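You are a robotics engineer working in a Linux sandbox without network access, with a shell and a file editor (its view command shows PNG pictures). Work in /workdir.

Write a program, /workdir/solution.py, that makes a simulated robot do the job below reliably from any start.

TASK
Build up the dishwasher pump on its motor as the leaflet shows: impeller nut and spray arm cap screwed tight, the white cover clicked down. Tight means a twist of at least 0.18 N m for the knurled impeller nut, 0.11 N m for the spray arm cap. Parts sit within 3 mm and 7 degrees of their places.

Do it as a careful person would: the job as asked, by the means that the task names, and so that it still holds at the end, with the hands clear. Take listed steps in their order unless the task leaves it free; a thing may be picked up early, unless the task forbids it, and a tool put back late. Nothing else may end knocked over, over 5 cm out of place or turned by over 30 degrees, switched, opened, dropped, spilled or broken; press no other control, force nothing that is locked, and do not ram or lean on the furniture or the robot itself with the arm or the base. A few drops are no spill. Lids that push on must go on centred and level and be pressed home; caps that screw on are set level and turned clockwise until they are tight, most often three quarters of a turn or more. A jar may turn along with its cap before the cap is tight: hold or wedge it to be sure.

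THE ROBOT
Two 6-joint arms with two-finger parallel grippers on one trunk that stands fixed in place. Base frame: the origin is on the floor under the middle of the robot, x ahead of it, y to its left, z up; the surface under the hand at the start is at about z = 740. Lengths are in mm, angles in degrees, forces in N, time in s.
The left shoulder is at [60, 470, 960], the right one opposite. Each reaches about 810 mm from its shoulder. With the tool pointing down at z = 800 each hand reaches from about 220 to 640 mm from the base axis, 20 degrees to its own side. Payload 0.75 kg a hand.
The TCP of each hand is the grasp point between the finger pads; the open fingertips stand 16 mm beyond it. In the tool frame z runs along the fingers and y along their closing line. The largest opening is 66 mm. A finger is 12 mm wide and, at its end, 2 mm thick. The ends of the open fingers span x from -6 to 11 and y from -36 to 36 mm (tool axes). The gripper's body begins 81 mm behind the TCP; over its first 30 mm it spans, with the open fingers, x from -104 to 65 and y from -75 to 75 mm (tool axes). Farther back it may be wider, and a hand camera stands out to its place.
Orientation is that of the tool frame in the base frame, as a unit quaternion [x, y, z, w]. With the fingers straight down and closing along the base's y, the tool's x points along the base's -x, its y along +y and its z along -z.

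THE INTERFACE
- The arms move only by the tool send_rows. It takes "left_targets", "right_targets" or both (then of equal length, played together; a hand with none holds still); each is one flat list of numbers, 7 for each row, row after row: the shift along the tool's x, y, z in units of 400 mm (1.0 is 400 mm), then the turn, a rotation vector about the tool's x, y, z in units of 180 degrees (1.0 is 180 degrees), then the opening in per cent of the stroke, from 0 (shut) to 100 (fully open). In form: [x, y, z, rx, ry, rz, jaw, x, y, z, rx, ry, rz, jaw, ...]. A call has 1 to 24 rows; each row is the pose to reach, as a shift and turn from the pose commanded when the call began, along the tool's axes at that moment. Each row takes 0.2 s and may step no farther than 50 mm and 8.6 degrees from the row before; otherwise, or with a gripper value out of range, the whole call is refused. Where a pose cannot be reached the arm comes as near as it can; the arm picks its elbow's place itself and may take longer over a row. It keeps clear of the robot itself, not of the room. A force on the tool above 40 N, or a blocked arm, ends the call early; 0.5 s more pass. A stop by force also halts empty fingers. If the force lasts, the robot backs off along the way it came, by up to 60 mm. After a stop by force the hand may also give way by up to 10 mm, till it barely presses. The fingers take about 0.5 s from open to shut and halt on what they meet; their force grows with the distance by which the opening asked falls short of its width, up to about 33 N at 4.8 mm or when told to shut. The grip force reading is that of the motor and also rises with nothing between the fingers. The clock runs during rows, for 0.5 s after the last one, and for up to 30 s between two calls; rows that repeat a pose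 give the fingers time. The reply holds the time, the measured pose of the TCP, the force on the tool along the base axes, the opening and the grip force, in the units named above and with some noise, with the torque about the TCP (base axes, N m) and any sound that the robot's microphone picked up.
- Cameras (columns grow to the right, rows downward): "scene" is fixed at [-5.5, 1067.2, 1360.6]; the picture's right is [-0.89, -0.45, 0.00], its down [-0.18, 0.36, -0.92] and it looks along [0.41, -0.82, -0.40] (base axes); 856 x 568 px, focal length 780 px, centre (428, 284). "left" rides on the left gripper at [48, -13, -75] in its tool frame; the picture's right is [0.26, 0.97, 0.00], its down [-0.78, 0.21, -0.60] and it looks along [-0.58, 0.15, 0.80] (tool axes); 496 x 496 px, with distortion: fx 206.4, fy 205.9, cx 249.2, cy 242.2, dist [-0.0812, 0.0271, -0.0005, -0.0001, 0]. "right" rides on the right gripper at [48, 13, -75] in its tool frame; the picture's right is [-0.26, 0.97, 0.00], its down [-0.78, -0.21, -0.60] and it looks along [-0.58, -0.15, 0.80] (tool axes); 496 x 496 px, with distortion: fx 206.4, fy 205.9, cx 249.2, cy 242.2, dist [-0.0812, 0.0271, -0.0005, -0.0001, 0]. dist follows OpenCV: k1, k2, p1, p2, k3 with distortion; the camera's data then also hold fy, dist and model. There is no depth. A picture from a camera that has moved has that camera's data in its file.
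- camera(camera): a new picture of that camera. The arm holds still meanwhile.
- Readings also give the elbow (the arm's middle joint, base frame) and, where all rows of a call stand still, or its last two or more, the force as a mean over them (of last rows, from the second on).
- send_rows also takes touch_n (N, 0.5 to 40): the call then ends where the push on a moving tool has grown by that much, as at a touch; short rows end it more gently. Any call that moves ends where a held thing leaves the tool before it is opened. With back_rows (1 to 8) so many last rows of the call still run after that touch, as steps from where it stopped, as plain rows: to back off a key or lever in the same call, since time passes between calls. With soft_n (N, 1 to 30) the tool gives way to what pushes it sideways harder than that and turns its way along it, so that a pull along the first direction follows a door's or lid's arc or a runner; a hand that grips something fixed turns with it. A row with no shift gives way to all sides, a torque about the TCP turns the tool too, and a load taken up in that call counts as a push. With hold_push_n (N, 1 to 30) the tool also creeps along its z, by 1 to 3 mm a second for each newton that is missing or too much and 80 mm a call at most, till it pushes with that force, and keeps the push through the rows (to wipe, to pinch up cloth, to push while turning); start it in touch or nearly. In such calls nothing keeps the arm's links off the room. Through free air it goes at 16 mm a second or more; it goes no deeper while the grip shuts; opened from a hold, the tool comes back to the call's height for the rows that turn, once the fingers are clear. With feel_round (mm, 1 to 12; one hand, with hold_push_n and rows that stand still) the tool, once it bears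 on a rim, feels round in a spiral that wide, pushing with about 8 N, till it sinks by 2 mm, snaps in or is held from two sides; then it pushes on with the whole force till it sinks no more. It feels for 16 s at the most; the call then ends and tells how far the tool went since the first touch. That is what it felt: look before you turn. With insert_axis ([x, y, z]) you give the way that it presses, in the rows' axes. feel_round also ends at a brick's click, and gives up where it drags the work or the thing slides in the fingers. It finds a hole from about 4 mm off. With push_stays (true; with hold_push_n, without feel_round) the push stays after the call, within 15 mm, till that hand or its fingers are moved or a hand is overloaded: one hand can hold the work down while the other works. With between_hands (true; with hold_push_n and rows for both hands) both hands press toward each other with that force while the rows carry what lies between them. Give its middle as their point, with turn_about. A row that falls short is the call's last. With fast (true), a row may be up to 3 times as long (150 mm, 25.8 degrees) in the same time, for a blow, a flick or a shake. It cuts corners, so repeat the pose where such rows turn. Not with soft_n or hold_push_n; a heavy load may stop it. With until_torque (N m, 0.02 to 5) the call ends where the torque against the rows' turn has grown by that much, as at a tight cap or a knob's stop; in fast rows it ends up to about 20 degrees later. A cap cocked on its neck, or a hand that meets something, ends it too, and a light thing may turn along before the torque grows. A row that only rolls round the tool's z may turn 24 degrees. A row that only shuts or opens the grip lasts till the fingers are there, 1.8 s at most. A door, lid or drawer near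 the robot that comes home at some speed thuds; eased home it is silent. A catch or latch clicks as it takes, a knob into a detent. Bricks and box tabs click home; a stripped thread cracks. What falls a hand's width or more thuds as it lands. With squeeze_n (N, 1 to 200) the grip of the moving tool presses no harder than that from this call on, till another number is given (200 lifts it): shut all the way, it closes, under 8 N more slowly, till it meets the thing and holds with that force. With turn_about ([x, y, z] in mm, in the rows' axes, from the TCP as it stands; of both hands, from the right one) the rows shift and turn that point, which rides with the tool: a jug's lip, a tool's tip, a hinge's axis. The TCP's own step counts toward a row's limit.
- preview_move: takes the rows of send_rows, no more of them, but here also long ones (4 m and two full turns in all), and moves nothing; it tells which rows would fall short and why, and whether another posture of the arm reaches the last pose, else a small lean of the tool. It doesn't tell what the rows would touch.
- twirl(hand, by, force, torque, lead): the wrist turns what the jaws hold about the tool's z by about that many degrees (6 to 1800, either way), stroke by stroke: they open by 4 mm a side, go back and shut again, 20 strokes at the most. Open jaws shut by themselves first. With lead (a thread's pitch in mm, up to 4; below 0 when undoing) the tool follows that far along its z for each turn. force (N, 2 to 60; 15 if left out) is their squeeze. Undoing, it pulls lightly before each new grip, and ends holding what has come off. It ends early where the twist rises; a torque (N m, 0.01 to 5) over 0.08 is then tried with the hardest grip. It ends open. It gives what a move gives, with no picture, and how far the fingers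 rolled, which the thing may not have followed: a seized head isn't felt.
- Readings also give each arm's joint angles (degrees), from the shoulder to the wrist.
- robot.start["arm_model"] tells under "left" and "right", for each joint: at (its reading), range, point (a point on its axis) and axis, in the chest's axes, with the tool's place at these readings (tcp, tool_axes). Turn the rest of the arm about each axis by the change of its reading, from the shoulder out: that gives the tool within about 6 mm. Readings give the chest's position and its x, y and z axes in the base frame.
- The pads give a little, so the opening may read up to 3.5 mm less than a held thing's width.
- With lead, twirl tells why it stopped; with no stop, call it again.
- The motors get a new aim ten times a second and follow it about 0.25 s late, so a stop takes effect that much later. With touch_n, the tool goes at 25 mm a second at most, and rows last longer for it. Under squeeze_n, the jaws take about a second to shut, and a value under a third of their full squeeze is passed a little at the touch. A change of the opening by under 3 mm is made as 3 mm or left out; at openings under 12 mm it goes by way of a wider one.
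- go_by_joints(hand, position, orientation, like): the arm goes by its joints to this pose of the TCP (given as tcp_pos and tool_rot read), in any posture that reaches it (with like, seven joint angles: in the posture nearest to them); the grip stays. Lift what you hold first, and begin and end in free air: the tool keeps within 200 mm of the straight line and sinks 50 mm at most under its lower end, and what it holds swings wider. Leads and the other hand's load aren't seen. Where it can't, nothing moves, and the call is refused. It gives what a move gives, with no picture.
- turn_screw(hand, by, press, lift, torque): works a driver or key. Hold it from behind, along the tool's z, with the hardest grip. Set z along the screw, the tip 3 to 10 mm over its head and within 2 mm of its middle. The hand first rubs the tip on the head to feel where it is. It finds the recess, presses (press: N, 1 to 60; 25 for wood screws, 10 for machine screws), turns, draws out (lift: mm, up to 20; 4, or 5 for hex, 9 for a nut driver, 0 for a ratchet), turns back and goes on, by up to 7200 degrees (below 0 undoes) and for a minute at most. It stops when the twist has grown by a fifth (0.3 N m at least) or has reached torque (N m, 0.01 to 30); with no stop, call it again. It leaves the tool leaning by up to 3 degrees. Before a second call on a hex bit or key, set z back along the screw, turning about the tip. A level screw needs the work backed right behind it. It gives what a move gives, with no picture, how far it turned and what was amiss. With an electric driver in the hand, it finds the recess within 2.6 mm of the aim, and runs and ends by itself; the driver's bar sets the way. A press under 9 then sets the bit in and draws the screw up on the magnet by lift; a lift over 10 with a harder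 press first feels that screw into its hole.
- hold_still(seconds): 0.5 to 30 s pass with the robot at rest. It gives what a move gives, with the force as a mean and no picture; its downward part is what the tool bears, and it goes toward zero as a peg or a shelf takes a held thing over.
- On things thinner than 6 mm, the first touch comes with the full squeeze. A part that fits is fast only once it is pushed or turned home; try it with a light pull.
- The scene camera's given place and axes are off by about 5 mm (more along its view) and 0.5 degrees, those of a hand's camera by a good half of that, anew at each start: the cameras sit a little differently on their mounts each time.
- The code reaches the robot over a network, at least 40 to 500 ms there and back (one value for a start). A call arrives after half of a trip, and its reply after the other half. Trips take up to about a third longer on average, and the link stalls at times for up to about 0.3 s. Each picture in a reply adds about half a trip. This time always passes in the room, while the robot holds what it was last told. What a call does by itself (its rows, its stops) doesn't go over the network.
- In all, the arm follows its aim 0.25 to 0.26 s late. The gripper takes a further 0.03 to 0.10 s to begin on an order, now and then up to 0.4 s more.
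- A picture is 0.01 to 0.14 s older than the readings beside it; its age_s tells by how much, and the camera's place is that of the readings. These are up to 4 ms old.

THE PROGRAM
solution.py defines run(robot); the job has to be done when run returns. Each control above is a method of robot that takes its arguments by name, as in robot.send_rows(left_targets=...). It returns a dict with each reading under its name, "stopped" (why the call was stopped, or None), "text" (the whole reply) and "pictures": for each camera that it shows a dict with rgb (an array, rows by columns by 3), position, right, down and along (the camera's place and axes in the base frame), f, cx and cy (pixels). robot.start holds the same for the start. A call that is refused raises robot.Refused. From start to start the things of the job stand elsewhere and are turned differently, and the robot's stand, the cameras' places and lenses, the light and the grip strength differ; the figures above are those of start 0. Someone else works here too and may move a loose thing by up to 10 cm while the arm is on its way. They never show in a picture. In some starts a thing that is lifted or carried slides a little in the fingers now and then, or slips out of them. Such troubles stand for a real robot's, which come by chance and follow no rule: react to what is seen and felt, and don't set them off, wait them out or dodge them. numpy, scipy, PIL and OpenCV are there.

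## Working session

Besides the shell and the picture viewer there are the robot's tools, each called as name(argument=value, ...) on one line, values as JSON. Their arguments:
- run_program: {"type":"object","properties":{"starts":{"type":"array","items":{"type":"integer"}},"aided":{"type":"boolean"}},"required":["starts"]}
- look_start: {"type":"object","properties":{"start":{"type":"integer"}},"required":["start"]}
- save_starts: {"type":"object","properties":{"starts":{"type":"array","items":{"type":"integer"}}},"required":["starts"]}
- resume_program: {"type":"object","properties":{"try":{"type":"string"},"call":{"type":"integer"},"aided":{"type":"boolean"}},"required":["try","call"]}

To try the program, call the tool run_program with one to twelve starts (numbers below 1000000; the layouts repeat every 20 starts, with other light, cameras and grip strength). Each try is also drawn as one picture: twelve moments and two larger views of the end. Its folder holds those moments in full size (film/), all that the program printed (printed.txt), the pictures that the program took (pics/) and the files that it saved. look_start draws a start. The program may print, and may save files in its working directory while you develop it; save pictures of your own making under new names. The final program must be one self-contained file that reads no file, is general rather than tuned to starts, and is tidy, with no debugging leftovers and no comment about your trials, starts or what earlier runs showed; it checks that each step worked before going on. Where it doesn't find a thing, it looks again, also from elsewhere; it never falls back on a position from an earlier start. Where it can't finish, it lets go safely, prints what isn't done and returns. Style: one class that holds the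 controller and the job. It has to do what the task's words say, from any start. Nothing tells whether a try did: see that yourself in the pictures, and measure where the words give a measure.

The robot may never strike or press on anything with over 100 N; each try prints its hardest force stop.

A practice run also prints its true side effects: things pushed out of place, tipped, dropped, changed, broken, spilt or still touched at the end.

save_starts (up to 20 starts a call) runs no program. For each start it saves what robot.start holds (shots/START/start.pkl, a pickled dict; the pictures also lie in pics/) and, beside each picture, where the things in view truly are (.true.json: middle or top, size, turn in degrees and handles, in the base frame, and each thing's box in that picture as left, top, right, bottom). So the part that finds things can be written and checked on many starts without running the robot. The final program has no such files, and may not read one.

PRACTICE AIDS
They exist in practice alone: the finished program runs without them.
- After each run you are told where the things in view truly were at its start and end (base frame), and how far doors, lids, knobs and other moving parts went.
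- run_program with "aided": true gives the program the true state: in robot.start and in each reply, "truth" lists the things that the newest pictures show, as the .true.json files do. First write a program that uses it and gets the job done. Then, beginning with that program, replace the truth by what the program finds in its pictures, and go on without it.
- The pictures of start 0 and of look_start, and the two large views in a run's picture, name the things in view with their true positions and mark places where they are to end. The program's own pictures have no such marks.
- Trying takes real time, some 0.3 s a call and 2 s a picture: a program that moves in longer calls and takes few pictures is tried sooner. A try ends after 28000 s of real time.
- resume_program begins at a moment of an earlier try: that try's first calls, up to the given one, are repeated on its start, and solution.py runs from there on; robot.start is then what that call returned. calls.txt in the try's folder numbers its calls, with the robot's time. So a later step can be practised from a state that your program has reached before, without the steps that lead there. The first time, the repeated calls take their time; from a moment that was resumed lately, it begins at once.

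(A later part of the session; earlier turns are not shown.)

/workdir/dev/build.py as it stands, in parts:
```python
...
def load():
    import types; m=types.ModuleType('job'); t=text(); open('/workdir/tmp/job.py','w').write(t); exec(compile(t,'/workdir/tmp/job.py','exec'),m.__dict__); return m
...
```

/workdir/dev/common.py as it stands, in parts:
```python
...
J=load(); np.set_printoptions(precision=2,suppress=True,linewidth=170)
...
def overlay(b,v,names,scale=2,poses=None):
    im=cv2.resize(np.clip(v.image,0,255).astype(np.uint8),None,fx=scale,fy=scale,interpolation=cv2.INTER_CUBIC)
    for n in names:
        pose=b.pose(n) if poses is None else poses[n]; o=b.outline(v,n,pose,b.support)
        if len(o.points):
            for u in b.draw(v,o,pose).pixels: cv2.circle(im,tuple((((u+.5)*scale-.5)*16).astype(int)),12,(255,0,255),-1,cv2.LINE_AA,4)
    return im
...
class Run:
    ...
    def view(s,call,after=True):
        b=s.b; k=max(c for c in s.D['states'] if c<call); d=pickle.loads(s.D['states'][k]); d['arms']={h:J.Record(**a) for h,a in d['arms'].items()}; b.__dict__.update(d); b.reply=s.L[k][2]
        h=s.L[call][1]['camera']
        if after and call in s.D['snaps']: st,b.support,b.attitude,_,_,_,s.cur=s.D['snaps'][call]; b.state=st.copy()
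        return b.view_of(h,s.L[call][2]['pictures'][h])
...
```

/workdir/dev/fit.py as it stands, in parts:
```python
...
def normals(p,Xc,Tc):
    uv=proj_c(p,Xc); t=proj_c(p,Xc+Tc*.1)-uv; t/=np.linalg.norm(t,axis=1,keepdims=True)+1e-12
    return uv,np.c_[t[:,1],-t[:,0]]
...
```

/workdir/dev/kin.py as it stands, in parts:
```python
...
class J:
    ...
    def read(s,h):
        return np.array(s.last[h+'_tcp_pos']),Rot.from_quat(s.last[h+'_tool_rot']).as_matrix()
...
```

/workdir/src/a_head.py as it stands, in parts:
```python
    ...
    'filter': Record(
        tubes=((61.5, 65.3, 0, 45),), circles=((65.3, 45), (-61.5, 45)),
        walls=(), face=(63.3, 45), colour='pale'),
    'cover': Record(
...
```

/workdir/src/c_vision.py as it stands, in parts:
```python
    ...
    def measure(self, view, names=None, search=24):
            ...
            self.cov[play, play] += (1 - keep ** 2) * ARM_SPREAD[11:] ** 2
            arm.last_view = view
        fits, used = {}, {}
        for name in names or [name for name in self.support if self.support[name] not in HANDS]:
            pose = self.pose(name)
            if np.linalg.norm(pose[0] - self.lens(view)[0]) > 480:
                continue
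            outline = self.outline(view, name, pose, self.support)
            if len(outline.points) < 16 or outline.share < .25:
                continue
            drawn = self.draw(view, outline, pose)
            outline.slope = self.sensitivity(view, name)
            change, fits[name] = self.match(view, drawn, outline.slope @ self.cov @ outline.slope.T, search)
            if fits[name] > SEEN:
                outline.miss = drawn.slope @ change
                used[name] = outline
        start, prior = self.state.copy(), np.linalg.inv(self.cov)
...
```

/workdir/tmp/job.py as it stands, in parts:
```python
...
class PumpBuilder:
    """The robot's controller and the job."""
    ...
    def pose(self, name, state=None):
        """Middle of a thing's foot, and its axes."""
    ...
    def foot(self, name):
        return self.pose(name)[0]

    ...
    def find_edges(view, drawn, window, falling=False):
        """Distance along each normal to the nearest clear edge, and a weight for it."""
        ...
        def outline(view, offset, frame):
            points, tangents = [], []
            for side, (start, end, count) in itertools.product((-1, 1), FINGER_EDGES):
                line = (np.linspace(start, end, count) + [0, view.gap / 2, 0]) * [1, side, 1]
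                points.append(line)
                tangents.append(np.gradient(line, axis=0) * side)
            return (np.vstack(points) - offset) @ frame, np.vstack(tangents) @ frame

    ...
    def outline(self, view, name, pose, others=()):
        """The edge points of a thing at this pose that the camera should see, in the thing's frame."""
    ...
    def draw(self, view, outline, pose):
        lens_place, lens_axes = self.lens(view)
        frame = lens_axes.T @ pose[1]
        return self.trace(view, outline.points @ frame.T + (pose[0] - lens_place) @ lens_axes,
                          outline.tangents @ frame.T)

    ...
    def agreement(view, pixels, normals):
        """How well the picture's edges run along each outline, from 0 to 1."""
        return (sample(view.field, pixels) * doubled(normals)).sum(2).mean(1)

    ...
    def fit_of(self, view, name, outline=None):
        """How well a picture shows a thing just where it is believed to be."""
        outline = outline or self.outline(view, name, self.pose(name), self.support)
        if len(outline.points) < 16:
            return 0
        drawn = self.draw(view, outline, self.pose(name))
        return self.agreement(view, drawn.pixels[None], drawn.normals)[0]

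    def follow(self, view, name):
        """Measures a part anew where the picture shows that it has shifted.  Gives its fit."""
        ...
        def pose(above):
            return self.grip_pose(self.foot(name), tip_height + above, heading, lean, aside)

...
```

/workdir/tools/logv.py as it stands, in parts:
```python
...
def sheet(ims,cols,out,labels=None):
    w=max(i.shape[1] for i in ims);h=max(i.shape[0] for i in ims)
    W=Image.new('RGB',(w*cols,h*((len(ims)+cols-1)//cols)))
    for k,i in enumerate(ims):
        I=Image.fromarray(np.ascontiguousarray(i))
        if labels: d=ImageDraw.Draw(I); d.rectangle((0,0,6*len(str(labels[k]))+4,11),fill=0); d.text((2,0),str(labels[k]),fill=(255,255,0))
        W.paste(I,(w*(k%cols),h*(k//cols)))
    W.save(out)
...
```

```bash
cd /workdir && cat src/e_job.py
```

```text
    # ------------------------------------------------------------------ gripping

    @staticmethod
    def grip_pose(foot, tip_height, heading, lean, aside=0):
        """Tool pose with an upright thing between the pads, and the fingertips this high over its foot."""
        axes = pointing(heading, lean)
        rise = tip_height + 3.8 * np.cos(np.radians(lean)) + 5 * np.sin(np.radians(lean))
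        return foot + rise * UP - axes @ [3, aside, 13], axes

    def close_on(self, hand, name, tip_height, width, heading, lean, squeeze, aside=0):
        """Comes down over a thing, keeping an eye on it, and shuts the fingers."""
        def pose(above):
            return self.grip_pose(self.foot(name), tip_height + above, heading, lean, aside)

        clear = top_of(name) - tip_height
        self.travel(hand, *pose(clear + 45))
        if not self.check(self.picture(hand), {name: 4}):
            raise Trouble(f'the {name} is not where it was', name)
        self.set_jaws(hand, width + 20)
        self.move(hand, *pose(clear + 8), step=25)
        if not self.check(self.picture(hand), {name: 1}):
            raise Trouble(f'the {name} is not where it was', name)
        self.move(hand, *pose(5), step=12)
        for _ in range(3):
            self.move(hand, *pose(0), touching=True)
            if np.abs(self.tool(hand)[0] - pose(0)[0]).max() < 1.2:
                break
        self.set_jaws(hand, 0, squeeze_n=squeeze)
        if not max(width - 5, 1.2) < self.gap(hand) < width + 2.5:
            raise Trouble(f'the fingers did not close on the {name}', name)

    def clearance(self, name, place, axes, gap):
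        """Least distance from the hand at this pose to anything but the thing named."""
        finger = np.vstack([np.linspace(FINGER_HULLS[0][:4], FINGER_HULLS[0][4:], 6).reshape(-1, 3), FINGER_HULLS[1]])
        finger = finger + [0, gap / 2, 0]
        points = place + np.vstack([finger, finger * [1, -1, 1], BODY]) @ axes.T
        posts = [(self.foot(other), outer, top) for other in self.support if other != name
                 for _, outer, _, top in SHAPES[other].tubes]
        if 'spray arm' in self.support and name != 'spray arm':
            along = turn([0, 0, self.blade])[:, 0]
            posts += [(self.foot('spray arm') + out * along, 17, 16) for out in range(-140, 141, 14)]
        return min(np.hypot(np.maximum(np.hypot(*(points - foot)[:, :2].T) - radius, 0),
                            np.maximum(points[:, 2] - foot[2] - top, 0)).min() for foot, radius, top in posts)

    def plan_grip(self, name, aside, attempt):
        """Heading and lean for taking a part: clear of the others, and within reach at the motor too."""
        part, hand, foot = PARTS[name], PARTS[name].hand, self.foot(name)
        over_motor = np.r_[self.foot('motor')[:2], self.stack_top() + part.grip + 28]
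        lean_there = max(8, least_lean(hand, over_motor, self.working_heading(name)))

        def lean(heading):
            return max(lean_there, least_lean(hand, foot + (part.grip + 50) * UP, heading))

        def merit(heading):
            room = min(self.clearance(name, *self.grip_pose(foot, part.grip + above, heading, lean(heading), aside),
                                      part.width + 20) for above in (0, 30, 60))
            return min(room, 10) - abs(heading - wished) / 30 - (lean(heading) - lean_there) / 5

        wished = bearing(hand, foot) + (0, 0, 45, -45)[attempt % 4]
        heading = self.blade if name == 'spray arm' else max(bearing(hand, foot) + np.arange(-90, 91, 15), key=merit)
        return heading, lean(heading)

    def pick(self, name, attempt):
        part, hand = PARTS[name], PARTS[name].hand
        aside = SHAPES[name].face[0] if name == 'filter' else 0
        if name == 'spray arm':
            place = self.foot(name) + 150 * UP
            self.travel(hand, place, pointing(self.blade, least_lean(hand, place, self.blade)))
            view = self.picture(hand)
            if not self.check(view, {name: 4}):
                raise Trouble(f'the {name} is not where it was', name)
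            self.find_blades([view])
        heading, lean = self.plan_grip(name, aside, attempt)
        self.close_on(hand, name, part.grip, part.width, heading, lean, part.squeeze, aside)
        origin, frame = self.tool(hand)
        level = turn([0, 0, heading])
        offset = (self.foot(name) - origin) @ frame
        offset[1] = aside
        if self.support[name] == 'table':
            self.spots[name] = self.foot(name)
        self.support[name], self.attitude[name] = hand, frame.T @ level
        self.forget(name, [*(frame @ offset @ level), 0, 0], [.8, .6, .8, .5, 1])
        self.move(hand, origin + 35 * UP, frame, step=20, touching=True)
        view = self.picture(hand)
        self.measure(view, [name])
        self.check_hold(view, name)

    def still_held(self, name):
        return self.gap(self.support[name]) > max(PARTS[name].width / 2 - 3, 1)

    def check_hold(self, view, name):
        if not self.still_held(name):
            raise Trouble(f'the {name} slipped out', name)
        if self.follow(view, name) < SEEN:
            raise Trouble(f'the {name} sits askew in the fingers', name)

    def watch(self, name, slack):
        """Measures how a part sits in the fingers, and the motor, which may be so many mm off."""
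        view = self.picture(self.support[name])
        self.check_hold(view, name)
        self.watch_motor(view, name, slack)

    def watch_motor(self, view, name, slack):
        self.doubt('motor', slack)
        fits = self.measure(view)
        if max(fits.get(other, 0) for other in ('motor', PARTS[name].onto)) < SEEN:
            raise Trouble('the motor is not where it was', 'motor')

    def working_heading(self, name):
        return BLADE_HEADING if name == 'spray arm' else bearing(PARTS[name].hand, self.foot('motor'))

    def carrying_pose(self, name, foot, axes=None):
        """Tool pose at which a held part has its foot at this place and, given no axes, stands upright."""
        hand = self.support[name]
        (origin, frame), (place, own) = self.tool(hand), self.pose(name)
        offset = (place - origin) @ frame
        if axes is None:
            axis = own[:, 2] @ frame
            ahead = unit(np.cross([0, 1, 0], axis))
            level = turn([0, 0, self.working_heading(name)])
            for lean in range(7):
                axes = level @ turn([0, -lean, 0]) @ np.array([ahead, np.cross(axis, ahead), axis])
                if stretch(hand, foot - axes @ offset, axes) <= REACH + 8:
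                    break
            else:
                raise Trouble(f'the {name} cannot be brought there as it sits in the fingers', name)
        return foot - axes @ offset, axes

    def let_go(self, hand, spread=10):
        """Opens the fingers a little and lifts them clear."""
        self.set_jaws(hand, self.gap(hand) + spread + 3)
        place, axes = self.tool(hand)
        self.move(hand, place + 8 * UP, axes, touching=True)
        self.move(hand, place + 20 * UP, axes)
        self.rise(hand)

    def put_back(self, name):
        """Sets a held part down where it lay."""
        part, hand, spot = PARTS[name], PARTS[name].hand, self.spots[name]
        heading = self.blade if name == 'spray arm' else bearing(hand, spot)
        axes = turn([0, 0, heading]) @ self.attitude[name].T
        self.travel(hand, *self.carrying_pose(name, spot + 30 * UP, axes))
        for height in range(20, -3, -3):
            place, _ = self.carrying_pose(name, spot + height * UP, axes)
            place[2] = max(place[2], spot[2] + part.grip + 14)
            self.move(hand, place, axes, touching=True)
            if self.tool(hand)[0][2] > place[2] + 4:
                break
        self.lay(name, spot, 5)
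        self.let_go(hand)

    # ------------------------------------------------------------------ the motor

    def stack_top(self):
        return max(self.foot(name)[2] + top_of(name) for name in self.support
                   if 'motor' in (name, self.support[name]))

    def best_stand(self):
        """Where between the trays both hands get at the motor best, one of them upright."""
        here = self.foot('motor')
        spots = np.array(list(self.spots.values()))

        def cost(place):
            leans = [least_lean(hand, place + 205 * UP) for hand in HANDS]
            way = np.linalg.norm(place - here)
            return max(max(leans), 8) + 10 * min(leans) + (way > 0) * (5 + .03 * way)

        front = min(np.sort(spots[:, 0])[1] - 20, here[0])
        places = [np.array([x, here[1] + y, TABLE]) for x in np.arange(front, here[0], 10) for y in range(-24, 25, 8)]
        return min([here] + [p for p in places if np.linalg.norm(spots - p, axis=1).min() > 130], key=cost)

    def bring_motor(self):
        """Slides the motor, held by its shaft, to where the hands can work on it."""
        goal = self.best_stand()
        for _ in range(8):
            here = self.foot('motor')
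            way = goal - here
            if np.linalg.norm(way) < 8:
                return
            hand = self.nearest_hand(here + way / 2)
            self.take_turn(hand)
            height = max([64] + [PARTS[n].seat + top_of(n) + 3 for n in PARTS if self.support.get(n) == 'motor'])
            self.close_on(hand, 'motor', height, 10, bearing(hand, here), least_lean(hand, here + 130 * UP), 200)
            way = way / np.ceil(np.linalg.norm(way) / 80)
            place, axes = self.tool(hand)
            self.move(hand, place + way * (1 + 6 / np.linalg.norm(way)), axes, step=10, touching=True)
            self.lay('motor', here + self.tool(hand)[0] - place, 5)
            self.let_go(hand, 20)
        raise Trouble('the motor does not come along', 'motor')

    # ------------------------------------------------------------------ fitting

    def place_for(self, name, height):
        return np.r_[self.foot(PARTS[name].onto)[:2], TABLE + height]

    def lower(self, name, height, axes=None):
        """Moves a held part over its place, with its foot this high.  Gives what it then misses by."""
        self.move(self.support[name], *self.carrying_pose(name, self.place_for(name, height), axes),
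                  step=15, touching=axes is not None)
        self.watch(name, .3)
        return self.foot(name) - self.place_for(name, height)

    def insert(self, name):
        """Carries the held part to the motor and down over the shaft or tower."""
        part, hand = PARTS[name], PARTS[name].hand
        top = self.stack_top() - TABLE
        self.travel(hand, *self.carrying_pose(name, self.place_for(name, top + 20)))
        self.watch(name, 4)
        if part.mouth < top - 10:
            self.lower(name, top + 5)
        heights = sorted({max(part.mouth - depth, part.let_go) for depth in (2, 7, 16, 99)}, reverse=True)
        for _ in range(4):
            self.lower(name, part.mouth + 9)
            for _ in range(3):
                if np.hypot(*self.lower(name, part.mouth + 3)[:2]) < 1:
                    break
            axes = self.carrying_pose(name, self.place_for(name, part.mouth))[1]
            if all(any(self.lower(name, height, axes)[2] < 2.2 for _ in range(2)) for height in heights):
                return
        raise Trouble(f'the {name} does not go on', name)

    def check_seat(self, hand, name, height):
        """Makes sure that a part sits this high on the motor."""
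        self.set_on_motor(name, height)
        self.set_jaws(hand, STROKE)
        view = self.picture(hand)
        self.check(view, {'motor': 1.5})
        there, best = self.fit_of(view, name), self.follow(view, name)
        miss = np.linalg.norm(self.foot(name) - self.foot('motor') - height * UP)
        if best < SEEN or (miss > 3 and there < .6 * best):
            raise Trouble(f'the {name} is not on its seat', name)
        if miss > 2:
            self.set_on_motor(name, height)

    def click_down(self, name):
        """Presses the held cover home."""
        hand = self.support[name]
        place, axes = self.tool(hand)
        for depth in range(4, 25, 3):
            self.move(hand, place - depth * UP, axes, touching=True)
            if 'snap' in self.sounds:
                return
            if self.reply[hand + '_contact_force'][2] > 33:
                break
        raise Trouble(f'the {name} does not click', name)

    def screw(self, name):
        """Turns a part that rests on its thread till two strokes in a row end on its twist."""
        part, hand = PARTS[name], self.nearest_hand(self.foot('motor'))
        arm, firm = self.arms[hand], False
        heading = bearing(hand, self.foot('motor'))

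        def place(above):
            return self.place_for(name, part.seat + 21.5 + above)

        self.take_turn(hand)
        self.travel(hand, place(45), pointing(heading, 0))
        self.watch_motor(self.picture(hand), name, 4)
        self.set_jaws(hand, part.width + 18)
        for _ in range(16):
            self.drive(hand, np.r_[arm.joints[:5], -140])
            self.move(hand, place(8), pointing(heading + 140, 0), step=20)
            self.watch_motor(self.picture(hand), name, 1)
            self.move(hand, place(0), pointing(heading + 140, 0), touching=True)
            self.set_jaws(hand, 0, squeeze_n=200)
            if abs(self.gap(hand) - part.width + 1) > 4:
                raise Trouble(f'the fingers did not close on the {name}', name)
            stopped = self.send(hand, np.arange(1, 25) * (2 if firm else 12), hold_push_n=3, until_torque=TWIST[name])
            self.set_jaws(hand, part.width + 18)
            self.move(hand, place(8), self.tool(hand)[1], touching=True)
            if stopped and 'torque grew' not in stopped:
                raise Trouble(stopped, name)
            if stopped and firm:
                self.rise(hand)
                self.drive(hand, np.r_[arm.joints[:5], 0])
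                return self.check_seat(hand, name, part.seat)
            firm = bool(stopped)
        raise Trouble(f'the {name} does not get tight', name)

    def fit(self, name, attempt):
        """Does what is left to do to get a part in place."""
        part, hand = PARTS[name], PARTS[name].hand
        for thing in ('motor', name):
            if thing not in self.support:
                self.search(thing)
        self.bring_motor()
        if self.support[name] != 'motor' or self.foot(name)[2] > TABLE + (part.let_go if name in TWIST else part.seat) + 3:
            self.take_turn(hand)
            self.pick(name, attempt)
            self.sounds = ''
            self.insert(name)
            if name == 'cover':
                self.click_down(name)
            if name == 'spray arm':
                self.blade = BLADE_HEADING
            height = part.let_go if name in TWIST else part.seat
            self.set_on_motor(name, height)
            self.let_go(hand)
            self.check_seat(hand, name, height)
        if name in TWIST:
            self.screw(name)

    # ------------------------------------------------------------------ the job

    def free_hands(self):
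        """Puts down what a hand holds, opens the fingers and lifts them clear."""
        for hand in HANDS:
            name = self.held(hand)
            if name and self.still_held(name):
                self.put_back(name)
            elif name:
                self.lay(name, self.foot(name), 50)
            if self.arms[hand].jaw == 0:
                self.let_go(hand)
            self.rise(hand)

    def recover(self, trouble):
        """Gets back to free hands, with every thing at a known place."""
        held = [self.held(hand) for hand in HANDS]
        self.free_hands()
        for name in ('motor', *PARTS):
            if name in (trouble.lost, *held) or (name == 'motor' and name not in self.support):
                self.search(name)

    def complete(self, name):
        """Fits a part, starting over whenever a step goes wrong.  Gives whether it is in place."""
        trouble = None
        for attempt in range(ATTEMPTS):
            try:
                if trouble:
                    self.recover(trouble)
                self.fit(name, attempt)
                return True
            except Trouble as new:
                print(f'{name}: {new}')
                trouble = new
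        return False

    def run(self):
        self.survey()
        for name in PARTS:
            if not self.complete(name):
                break
            self.done.append(name)
        try:
            self.free_hands()
            for hand in HANDS:
                self.station(hand, *PARK)
        except Trouble as trouble:
            print(f'The hands are not parked: {trouble}')
        left = [name for name in PARTS if name not in self.done]
        print('Not done: ' + ', '.join(left) if left else 'The pump is built up.')


def run(robot):
    PumpBuilder(robot).run()
```

```bash
cd /workdir && cat dev/harness.py dev/common.py dev/show.py dev/crops.py dev/build.py; cat solution.py
```

```text
"practice harness: logs, compares with the truth where there is one"
import sys, pickle, traceback, time; sys.path[:0]=['/workdir/dev']
import numpy as np, build
from build import TN
from rec import Rec
np.set_printoptions(precision=1,suppress=True,linewidth=200)
J=build.load()
class B(J.PumpBuilder):
    out=None
    def say(s,*a): print(f"[{len(s.robot.log)-1}]",*a,file=s.out,flush=True)
    def truth(s,name):
        T=[t for t in (s.robot.log[-1][2].get('truth') or []) if t['name']==TN[name]]
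        if not T: return None
        return min(T,key=lambda t:np.linalg.norm(np.r_[t['centre'][:2],t['foot_top_z'][0]]-s.foot(name)))
    def show(s,name,hand='left'):
        if name not in s.support: return name+' lost'
        p,R=s.pose(name); m=s.foot('motor') if 'motor' in s.support else np.zeros(3); t=s.truth(name); tm=s.truth('motor') if 'motor' in s.support else None
        if name=='motor': m=np.zeros(3); tm=dict(centre=[0,0])
        o="%.1f %.1f %.1f t%.1f"%(*(p-m)[:2],p[2]-740,np.degrees(np.arccos(R[2,2])))
        if t and tm: o+=f" ({t['centre'][0]-tm['centre'][0]:.0f} {t['centre'][1]-tm['centre'][1]:.0f} {t['foot_top_z'][0]-740:.0f} t{t['tilt']})"
        return o
    def picture(s,hand):
        s.flush(); v=super().picture(hand); v.call=len(s.robot.log)-1; s.pending=v; return v
    def flush(s):
        v=s.pending; s.pending=None
        if v is None or not s.cur or s.cur not in s.support: return
        f=lambda n:('%.2f'%s.fit_of(v,n))[1:] if n in s.support else '-'
        s.say(' ',s.show(s.cur),f(s.cur),'m'+f('motor'),'g%.1f'%s.gap(v.hand),'Fz%.0f'%s.reply[v.hand+'_contact_force'][2],*s.notes); s.notes=[]
        s.snaps[v.call]=(s.state.copy(),dict(s.support),dict(s.attitude),v.hand,v.joints,v.gap,s.cur)
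    def follow(s,view,name):
        p=s.foot(name); f0=s.fit_of(view,name); f=super().follow(view,name)
        if (p!=s.foot(name)).any(): s.notes.append(f'SHIFT{s.foot(name)-p}{f0:.2f}>{f:.2f}')
        return f
    def call(s,control,**k):
        s.flush(); r=super().call(control,**k); h=[l for l in s.reply['text'].splitlines() if 'heard' in l or 'short' in l or 'reach' in l]
        if r or h: s.say('  STOP',(r or '')[:110],h)
        s.states[len(s.robot.log)-1]=s.dump()
        return r
    def send(s,hand,rolls,**k):
        q=s.arms[hand].joints[5]; r=super().send(hand,rolls,**k)
        if 'until_torque' in k: s.say('   stroke',round(s.arms[hand].joints[5]-q),'T',s.reply[hand+'_wrist_torque'],'F',s.reply[hand+'_contact_force'],s.tool(hand)[0]-s.foot('motor'),'gap',s.gap(hand))
        elif k: s.say('   shut',s.gap(hand),'tool miss',s.tool(hand)[0]-s.goal,'F',s.reply[hand+'_contact_force'])
        return r
    def move(s,hand,place,axes,**k):
        s.goal=place; super().move(hand,place,axes,**k); s.misses.append((len(s.robot.log)-1,hand,k,(s.tool(hand)[0]-place)@J.turn([0,0,J.bearing(hand,place)]),s.arms[hand].trim.copy(),J.stretch(hand,place,axes)))
    def dump(s):
        d={k:v for k,v in s.__dict__.items() if k not in('robot','reply','out','snaps','states','last_view','arms','misses','pending','notes')}
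        d['arms']={h:{k:(None if k=='last_view' else v) for k,v in vars(a).items()} for h,a in s.arms.items()}
        return pickle.dumps(d)
    def restore(s,run,call):
        d=pickle.loads(pickle.load(open(f'/workdir/runs/{run}/dbg.pkl','rb'))['states'][call]); d['arms']={h:J.Record(**a) for h,a in d['arms'].items()}; s.__dict__.update(d)
def traced(name):
    def f(s,*a,**k):
        s.flush()
        if name=='lower': s.notes.append(f'->{a[1]:.0f}')
        elif name in('bring_motor','best_stand'): pass
        elif name=='close_on': s.say(name,a[0],'head %.0f lean %.0f'%(a[4],a[5]))
        elif name not in('let_go','insert','fit','recover'): s.say(name,*[x if not isinstance(x,float) else round(x,1) for x in a if isinstance(x,(str,int,float))])
        if name in('pick','screw'): s.cur=a[0]
        if name=='search' or name=='close_on': s.cur=a[name=='close_on']
        try: r=getattr(J.PumpBuilder,name)(s,*a,**k)
        except J.Trouble as e:
            if not hasattr(e,'said'): e.said=1; s.flush(); s.say('TROUBLE',e); print(len(s.robot.log)-1,end=' ')
            raise
        s.flush()
        if name=='roll': s.say('   q6',s.arms[a[0]].joints[5].round(),s.reply[a[0]+'_wrist_torque'],s.reply[a[0]+'_contact_force'],s.tool(a[0])[0]-s.foot('motor'),s.show(s.cur))
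        if name=='best_stand' and (r!=s.foot('motor')).any(): s.say('drag',s.foot('motor'),'->',r)
        if name=='search': s.say('found',s.show(a[0]))
        if name=='pick' and a[0]=='spray arm': s.say('blade',s.blade)
        return r
    setattr(B,name,f)
for n in 'survey search close_on pick let_go best_stand bring_motor insert lower check_seat click_down screw roll put_back recover fit'.split():
    if hasattr(J.PumpBuilder,n): traced(n)
def make(robot):
    r=Rec(robot)
    if 'right' not in (r.start.get('pictures') or {}) or 'left' not in r.start['pictures']:
        P={h:robot.camera(camera=h)['pictures'][h] for h in J.HANDS}; r.start=dict(r.start,pictures=P)
    b=B(r); b.out=open('trace.txt','w'); b.cur=None; b.snaps={}; b.pending=None; b.notes=[]; b.misses=[]; b.states={}; return b
def finish(b):
    b.flush(); b.robot.save(); pickle.dump(dict(snaps=b.snaps,misses=b.misses,states=b.states,mounts={h:a.mount for h,a in b.arms.items()}),open('dbg.pkl','wb')); print('calls',len(b.robot.log),'clock',b.reply['clock'],'cpu',round(time.process_time()))
def run(robot,job=None):
    b=make(robot)
    try: (job or B.run)(b)
    except J.Trouble: pass
    except Exception: print(traceback.format_exc()[-900:])
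    finally: finish(b)

def resume(robot,run_,call,prepare=None,attempts=3):
    "goes on with the job from the belief that an earlier try had after that call"
    def job(b):
        b.restore(run_,call); done=list(b.done); b.done=[]; J.ATTEMPTS=attempts
        B.survey=lambda s:None; real=B.complete; B.complete=lambda s,n: n in done or real(s,n)
        if prepare: prepare(b)
        b.run()
    run(robot,job)
import sys; sys.path[:0]=['/workdir/dev','/workdir/tools']
from build import *; from logv import *; import time, types, cv2
J=load(); np.set_printoptions(precision=2,suppress=True,linewidth=170)
def survey(s):
    P=rec(f'017_start{s}'); S=pickle.load(open(f'/workdir/runs/017_start{s}/rec.pkl','rb'))[0][2]
    b=J.PumpBuilder(types.SimpleNamespace(start=S)); V=[]; T={}
    for p in P:
        b.reply=p['last']; V.append(b.view_of(p['hand'],p))
        for t in p['truth'] or []: T[(t['name'],tuple(t['centre']))]=t
    for h in J.HANDS: b.calibrate_mount([v for v in V if v.hand==h][:3])
    G={n:[np.r_[t['centre'][:2],t['foot_top_z'][0],t['yaw']] for t in T.values() if t['name']==TN[n]] for n in TN}
    return b,V,G
def overlay(b,v,names,scale=2,poses=None):
    im=cv2.resize(np.clip(v.image,0,255).astype(np.uint8),None,fx=scale,fy=scale,interpolation=cv2.INTER_CUBIC)
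    for n in names:
        pose=b.pose(n) if poses is None else poses[n]; o=b.outline(v,n,pose,b.support)
        if len(o.points):
            for u in b.draw(v,o,pose).pixels: cv2.circle(im,tuple((((u+.5)*scale-.5)*16).astype(int)),12,(255,0,255),-1,cv2.LINE_AA,4)
    return im
def crop(b,v,n,size=300,marks=True,pose=None,pad=1.15):
    pose=pose or b.pose(n); o=b.outline(v,n,pose,b.support)
    if len(o.points)<3: return np.zeros((size,size,3),np.uint8)
    uv=b.draw(v,o,pose).pixels; lo=uv.min(0);hi=uv.max(0);c=(lo+hi)/2;s=max(hi-lo)/2*pad+5; k=size/(2*s); org=c-s
    M=np.array([[1/k,0,org[0]-.5+.5/k],[0,1/k,org[1]-.5+.5/k]])
    im=cv2.warpAffine(np.clip(v.image,0,255).astype(np.uint8),M,(size,size),flags=cv2.INTER_CUBIC|cv2.WARP_INVERSE_MAP)
    if J.SHAPES[n].colour=='black': im=((im/255.)**.6*255).astype(np.uint8)
    if marks:
        for u in uv: cv2.circle(im,tuple((((u-org+.5)*k-.5)*16).astype(int)),14,(255,0,255),-1,cv2.LINE_AA,4)
    return im[::-1,::-1]
class Run:
    def __init__(s,run):
        s.L=pickle.load(open(f'/workdir/runs/{run}/rec.pkl','rb')); s.D=pickle.load(open(f'/workdir/runs/{run}/dbg.pkl','rb'))
        s.b=J.PumpBuilder(types.SimpleNamespace(start=s.L[0][2]))
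        for h in J.HANDS: s.b.arms[h].mount=s.D['mounts'][h]
    def view(s,call,after=True):
        b=s.b; k=max(c for c in s.D['states'] if c<call); d=pickle.loads(s.D['states'][k]); d['arms']={h:J.Record(**a) for h,a in d['arms'].items()}; b.__dict__.update(d); b.reply=s.L[k][2]
        h=s.L[call][1]['camera']
        if after and call in s.D['snaps']: st,b.support,b.attitude,_,_,_,s.cur=s.D['snaps'][call]; b.state=st.copy()
        return b.view_of(h,s.L[call][2]['pictures'][h])
    def truth(s,call,n): return [t for t in s.L[call][2].get('truth') or [] if t['name']==TN[n]]
from common import *
R=Run(sys.argv[1]); ims=[]; lab=[]; raw='raw' in sys.argv
for c in [int(a) for a in sys.argv[2:] if a.isdigit()]:
    v=R.view(c); b=R.b; names=[n for n in b.support if np.linalg.norm(b.foot(n)-b.lens(v)[0])<300]
    im=overlay(b,v,[] if raw else names,2)[:860]; im=((im/255.)**.75*255).astype(np.uint8)
    ims.append(cv2.resize(im[::-1,::-1],None,fx=.66,fy=.66,interpolation=cv2.INTER_AREA)); lab.append(c)
sheet(ims,min(3,len(ims)),'/workdir/tmp/s.png',lab)
from common import *
# python dev/crops.py RUN [name] call... : raw and marked crops of the current part
R=Run(sys.argv[1]); ims=[]; lab=[]; nm=[a for a in sys.argv[2:] if not a.isdigit()]
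C=[int(a) for a in sys.argv[2:] if a.isdigit()]
for m in(False,True):
  for c in C:
    v=R.view(c); b=R.b; ims.append(crop(b,v,nm[0] if nm else b.cur,min(300,1500//len(C)),m,pad=1.4)); lab.append(c)
sheet(ims,len(C),'/workdir/tmp/s.png',lab)
import glob
def text(): return ''.join(open(f).read() for f in sorted(glob.glob('/workdir/src/*.py')))
def load():
    import types; m=types.ModuleType('job'); t=text(); open('/workdir/tmp/job.py','w').write(t); exec(compile(t,'/workdir/tmp/job.py','exec'),m.__dict__); return m
TN={'motor':'dishwasher pump motor','seal':'shaft seal','green impeller':'green drain impeller','plate':'pump plate','washer':'brass washer','blue impeller':'blue wash impeller','nut':'knurled impeller nut','filter':'mesh filter','cover':'pump cover','lower ring':'red bearing ring','upper ring':'red bearing ring','spray arm':'spray arm','cap':'spray arm cap'}
import sys; sys.path.insert(0,'/workdir/dev')
import harness
def run(robot): harness.resume(robot,'025_start8',365,lambda b:b.set_on_motor('nut',113),2)
```

```bash
cd /workdir/dev && export OMP_NUM_THREADS=1 && cat ../runs/028_start8/trace.txt | tail -30; python show.py 028_start8 55 94
```

```text
[9]   0.6 0.2 113.4 t0.1 (0 0 112 t0) .61 m.77 g65.9 Fz-2
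[15]   0.8 -0.0 112.6 t0.2 (0 0 112 t0) .41 m.74 g44.0 Fz1
[18]    shut 24.8 tool miss [-0.1  0.4  0.9] F [1.9, -1.8, -0.2]
[19]   STOP stopped in row 17 (left hand): the torque grew by the amount asked; the commanded pose is now the measured one []
[19]    stroke 182 T [-0.03, 0.02, -0.17] F [0.7, -1.3, -0.2] [ -0.1  -0.3 133.7] gap 24.8
[25]   0.9 -0.1 112.4 t0.2 (0 0 112 t0) .40 m.75 g43.7 Fz-2
[28]    shut 24.3 tool miss [ 0.1 -0.1 -1.9] F [1.9, -3.5, 0.3]
[29]   STOP stopped in row 3 (left hand): the torque grew by the amount asked; the commanded pose is now the measured one []
[29]    stroke 2 T [0.11, 0.12, -0.11] F [1.7, -3.3, 2.7] [  0.2  -0.4 131.7] gap 24.3
[34] check_seat left nut 112
[37]   0.5 0.3 112.6 t0.0 (0 0 112 t0) .61 m.76 g65.9 Fz-1
[37] pick filter 0
[37] close_on left head -14 lean 8
[42]   138.1 343.0 5.3 t0.1 (138 343 4 t0) .77 m.00 g65.9 Fz1
[47]   137.9 343.2 5.3 t0.1 (138 343 4 t0) .69 m.00 g24.2 Fz1
[52]    shut 2.7 tool miss [ 0.1  0.8 -0.9] F [0.6, -0.3, -0.4]
[55]   137.7 344.2 39.1 t0.3 (137 344 38 t0) .15 m.00 g2.7 Fz-2
[55] TROUBLE the filter sits askew in the fingers
[55] put_back filter
[74] search filter
[78]   137.2 343.9 4.9 t0.1 (137 343 4 t0) .77 m.00 g65.8 Fz-1
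[78] found 137.2 343.9 4.9 t0.1 (137 343 4 t0)
[78] pick filter 1
[78] close_on left head -14 lean 8
[81]   137.0 343.8 5.2 t0.4 (137 343 4 t0) .78 m.00 g65.8 Fz2
[86]   136.9 343.8 5.2 t0.2 (137 343 4 t0) .69 m.00 g23.7 Fz2
[91]    shut 2.7 tool miss [-0.   0.7 -0.1] F [-1.5, 0.8, -0.4]
[94]   137.6 345.2 40.1 t0.0 (136 345 39 t0) .06 m.00 g2.7 Fz-2
[94] TROUBLE the filter sits askew in the fingers
[94] put_back filterTraceback (most recent call last):
  File "/workdir/dev/show.py", line 2, in <module>
    R=Run(sys.argv[1]); ims=[]; lab=[]; raw='raw' in sys.argv
  File "/workdir/dev/common.py", line 33, in __init__
    s.b=J.PumpBuilder(types.SimpleNamespace(start=s.L[0][2]))
        ~~~~~~~~~~~~~^^^^^^^^^^^^^^^^^^^^^^^^^^^^^^^^^^^^^^^^
  File "/workdir/tmp/job.py", line 245, in __init__
    lens_place, lens_axes = self.lens_reading(robot.start['pictures'][hand])
                                              ~~~~~~~~~~~~~~~~~~~~~~~^^^^^^
KeyError: 'left'
```

View /workdir/tmp/s.png

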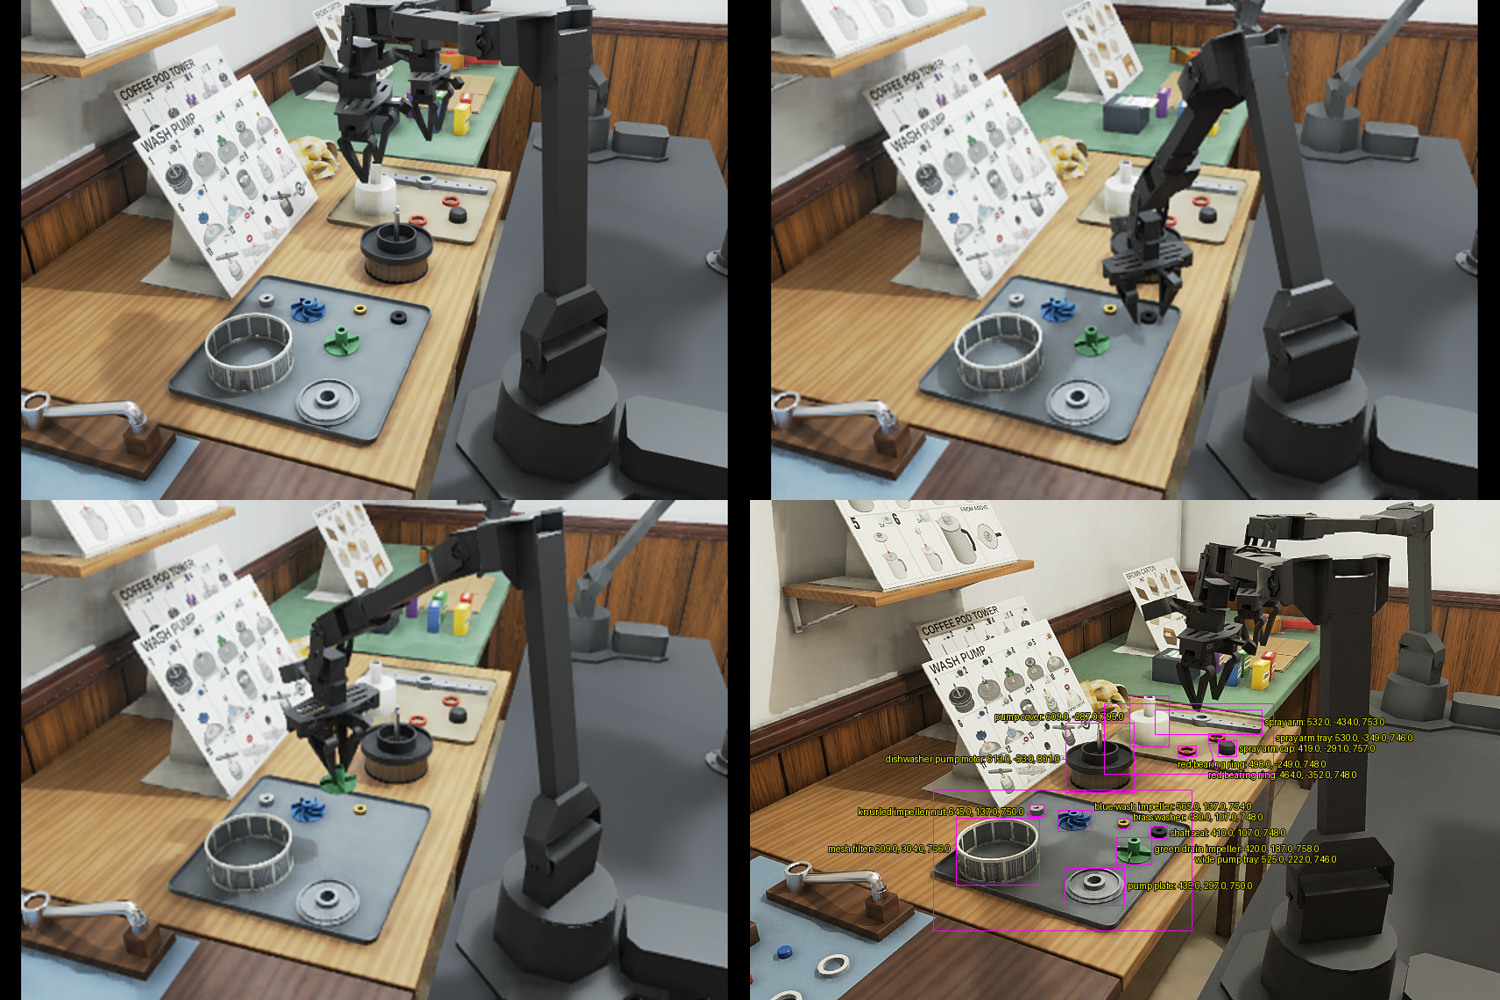

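```bash
cd /workdir/dev && export OMP_NUM_THREADS=1 && python - <<'E'
s=open('common.py').read()
s=s.replace("s.b=J.PumpBuilder(types.SimpleNamespace(start=s.L[0][2]))","""S=s.L[0][2]
        if 'left' not in (S.get('pictures') or {}) or 'right' not in S['pictures']: S=dict(S,pictures={h:s.L[1+i][2]['pictures'][h] for i,h in enumerate(J.HANDS)})
        s.b=J.PumpBuilder(types.SimpleNamespace(start=S))""")
open('common.py','w').write(s)
E
rm ../tmp/s.png; python show.py 028_start8 47 55 94
```

```text
Traceback (most recent call last):
  File "/workdir/dev/show.py", line 2, in <module>
    R=Run(sys.argv[1]); ims=[]; lab=[]; raw='raw' in sys.argv
  File "/workdir/dev/common.py", line 34, in __init__
    if 'left' not in (S.get('pictures') or {}) or 'right' not in S['pictures']: S=dict(S,pictures={h:s.L[1+i][2]['pictures'][h] for i,h in enumerate(J.HANDS)})
                                                                                                     ~~~~~~~~~~~~~~~~~~~~~~~^^^
KeyError: 'left'
```

View /workdir/tmp/s.png

```text
The path /workdir/tmp/s.png does not exist. Please provide a valid path.
```

```bash
cd /workdir/dev && export OMP_NUM_THREADS=1 && cat rec.py && python - <<'E'
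import pickle
L=pickle.load(open('/workdir/runs/028_start8/rec.pkl','rb'))
for l in L[:4]: print(l[0],str(l[1])[:80],list((l[2].get('pictures') or {}).keys()))
E
```

```text
import pickle
class Rec:
    "wraps the robot, records every reply"
    def __init__(s,r): s._r=r; s.start=r.start; s.Refused=r.Refused; s.log=[('start',{},r.start)]
    def __getattr__(s,n):
        f=getattr(s._r,n)
        def g(**kw):
            r=f(**kw); s.log.append((n,kw,r)); return r
        return g
    def save(s): pickle.dump(s.log,open('rec.pkl','wb'))
start {} []
go_by_joints {'hand': 'left', 'position': [377.48922063537935, 9.100821909683631, 937.6733417 []
go_by_joints {'hand': 'left', 'position': [377.25372869294574, 10.847959489549845, 922.206351 []
send_rows {'left_targets': [0.0, 0.0, 0.0, 0.0, 0.0, 0.0, 100.0, 0.0, 0.0, 0.0, 0.0, 0.0,  []
```

```bash
cd /workdir/dev && export OMP_NUM_THREADS=1 && python - <<'E'
s=open('common.py').read()
a=s.index("        S=s.L[0][2]\n"); b=s.index("    def view(s,call")
s=s[:a]+"        s.b=J.PumpBuilder.__new__(J.PumpBuilder)\n"+s[b:]
open('common.py','w').write(s)
E
python show.py 028_start8 47 55 94
```

```text
(no output)
```

View /workdir/tmp/s.png

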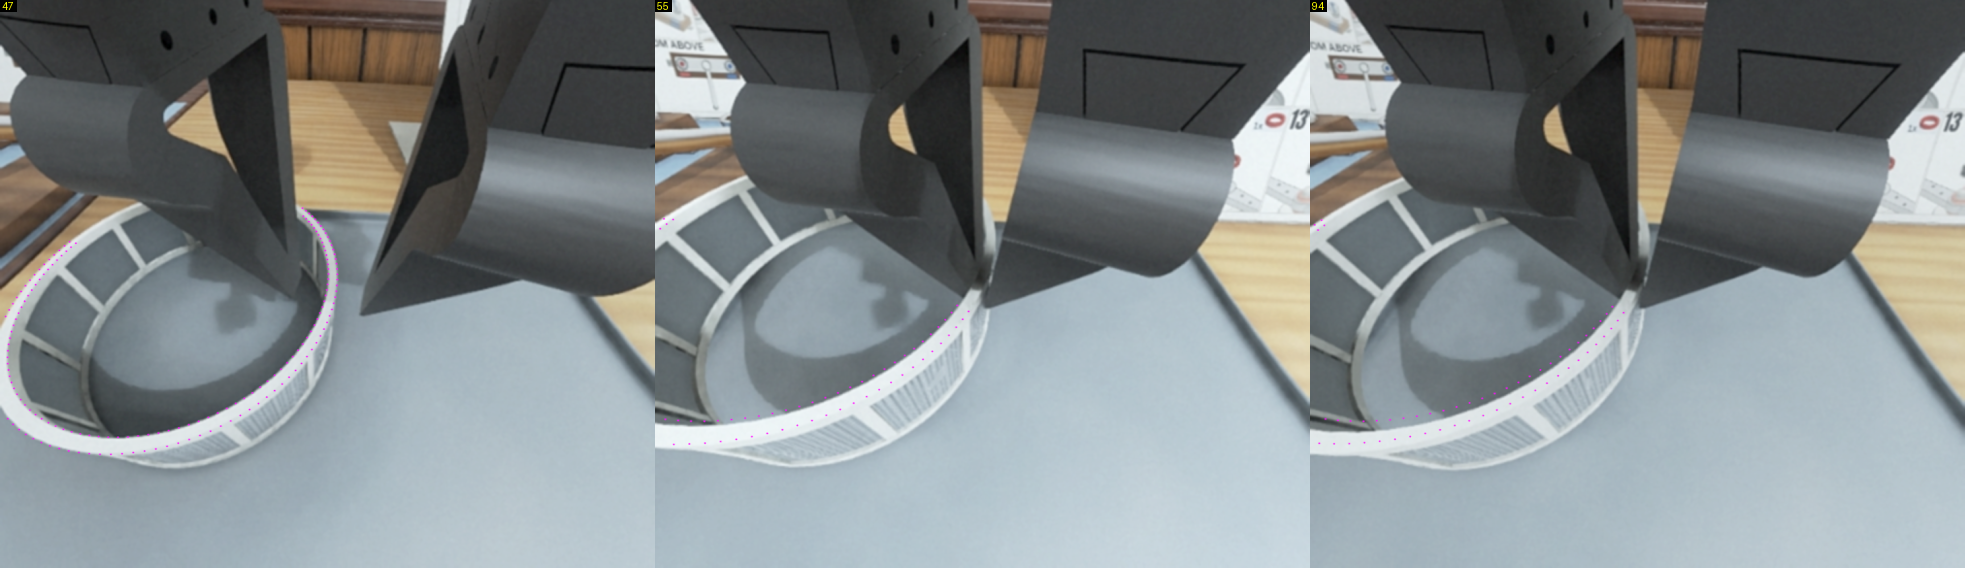

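```bash
cd /workdir/dev && export OMP_NUM_THREADS=1 && cat > t7.py <<'E'
from common import *
R=Run('028_start8')
J.SHAPES['filter'].circles=((65.3, 45), (-61.5, 45),(65.3,0),(-61.5,0))
ims=[]
for c in (42,47,55,94):
    v=R.view(c); b=R.b
    o=b.outline(v,'filter',b.pose('filter'),b.support); print(c,len(o.points),o.share,b.fit_of(v,'filter'),b.foot('filter'))
    f=b.follow(v,'filter'); print('  ',f,b.foot('filter'),b.state[b.slot['filter']])
    o=b.outline(v,'filter',b.pose('filter'),b.support); d=b.draw(v,o,b.pose('filter')); m,w=b.find_edges(v,d,3)
    for r,z in J.SHAPES['filter'].circles:
        k=(abs(np.hypot(*o.points[:,:2].T)-abs(r))<.01)&(abs(o.points[:,2]-z)<.01)
        if k.any(): print('     ',r,z,k.sum(),np.average(m[k],weights=w[k]+1e-9).round(2),w[k].mean().round(2),b.agreement(v,d.pixels[k][None],d.normals[k]))
    im=overlay(b,v,['filter'],2)[:860]; ims.append(cv2.resize(im[::-1,::-1],None,fx=.5,fy=.5,interpolation=cv2.INTER_AREA) if c<50 else im[::-1,::-1][250:680,:496])
sheet(ims,4,'/workdir/tmp/s.png',[42,47,55,94])
E
python t7.py
```

```text
42 362 0.8743961352657005 0.7376947609655189 [514.23 354.53 745.31]
   0.7376947609655189 [514.23 354.53 745.31] [514.23 354.53 745.31   0.11  -0.08]
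      65.3 45 119 -0.05 0.85 [0.74]
      -61.5 45 119 -0.1 0.94 [0.79]
      65.3 0 39 -0.38 0.85 [0.71]
      -61.5 0 85 -0.25 0.89 [0.67]
47 260 0.6341463414634146 0.6828086886620398 [514.1  354.76 745.31]
   0.6828086886620398 [514.1  354.76 745.31] [514.1  354.76 745.31   0.11  -0.08]
      65.3 45 79 -0.2 0.7 [0.6]
      -61.5 45 91 -0.26 0.89 [0.78]
      65.3 0 39 -0.46 0.8 [0.67]
      -61.5 0 51 -0.34 0.86 [0.66]
55 128 0.3144963144963145 0.3427569082279278 [513.88 355.72 779.1 ]
   0.6244620071163436 [513.27 355.85 779.4 ] [ -1.67  63.42 -45.57   0.13  -0.13]
      65.3 45 27 -0.36 0.39 [0.36]
      -61.5 45 29 -0.46 0.83 [0.72]
      65.3 0 37 -0.44 0.82 [0.71]
      -61.5 0 34 -0.41 0.8 [0.66]
94 129 0.31695331695331697 0.24714724335216215 [513.78 356.78 780.12]
   0.6164404875621523 [512.06 357.1  780.27] [ -2.71  63.38 -46.56   0.03  -0.1 ]
      65.3 45 28 -0.42 0.37 [0.31]
      -61.5 45 30 -0.43 0.85 [0.77]
      65.3 0 38 -0.43 0.81 [0.68]
      -61.5 0 36 -0.35 0.82 [0.68]
```

View /workdir/tmp/s.png

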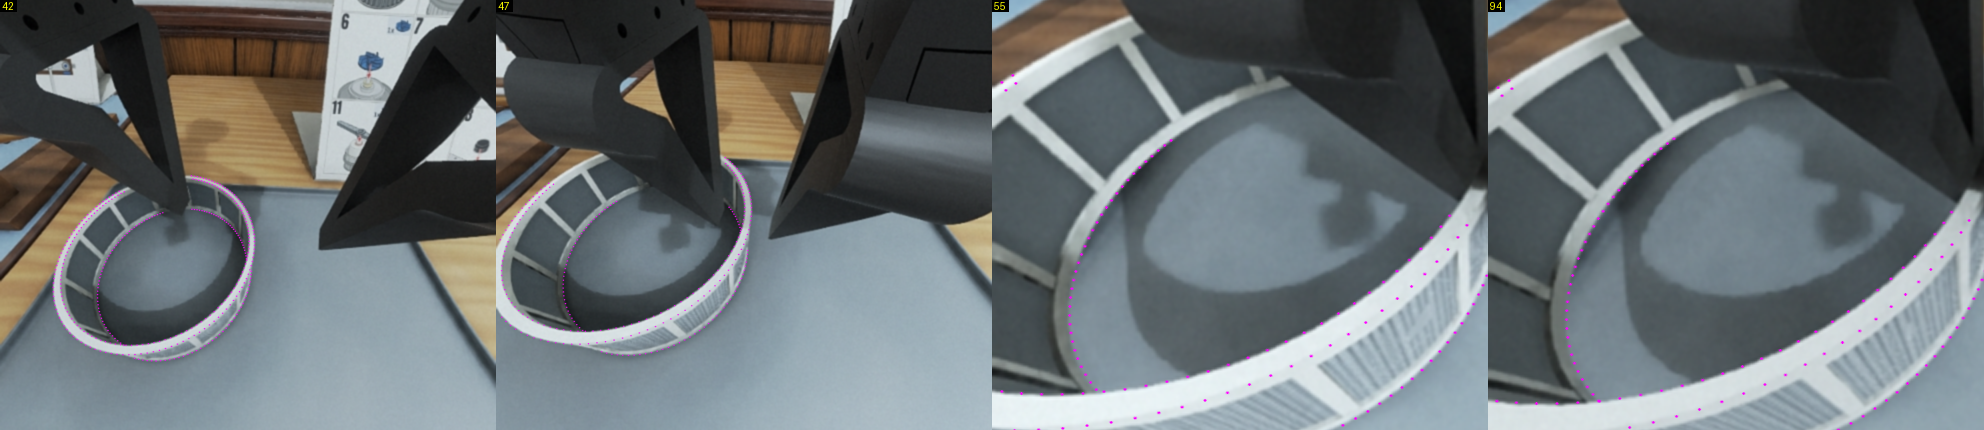

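```bash
cd /workdir && python - <<'E'
import re
s=open('src/a_head.py').read()
s=s.replace("tubes=((61.5, 65.3, 0, 45),), circles=((65.3, 45), (-61.5, 45)),\n","tubes=((61.5, 65.3, 0, 45),), circles=((65.3, 45), (-61.5, 45), (65.3, 0), (-61.5, 0)),\n")
open('src/a_head.py','w').write(s)
s=open('src/c_vision.py').read()
s=s.replace("if len(outline.points) < 16 or outline.share < .25:","if len(outline.points) < (16 if outline.share > .25 else 50):")
open('src/c_vision.py','w').write(s)
E
sed -n '364,372p;400,408p' runs/028_start8/calls.txt | cut -c1-110
```

```text
364 411.2 s go_by_joints
365 412.1 s go_by_joints
366 412.3 s camera
367 412.6 s camera
368 413.7 s go_by_joints
369 414.6 s go_by_joints
370 415.9 s send_rows
371 417.2 s go_by_joints
372 418.4 s go_by_joints
400 453.7 s go_by_joints
401 456.4 s go_by_joints
402 457.3 s go_by_joints
403 458.6 s send_rows
404 458.8 s camera
405 460.6 s go_by_joints
406 461.8 s go_by_joints
407 462.9 s go_by_joints
408 464.0 s go_by_joints
```

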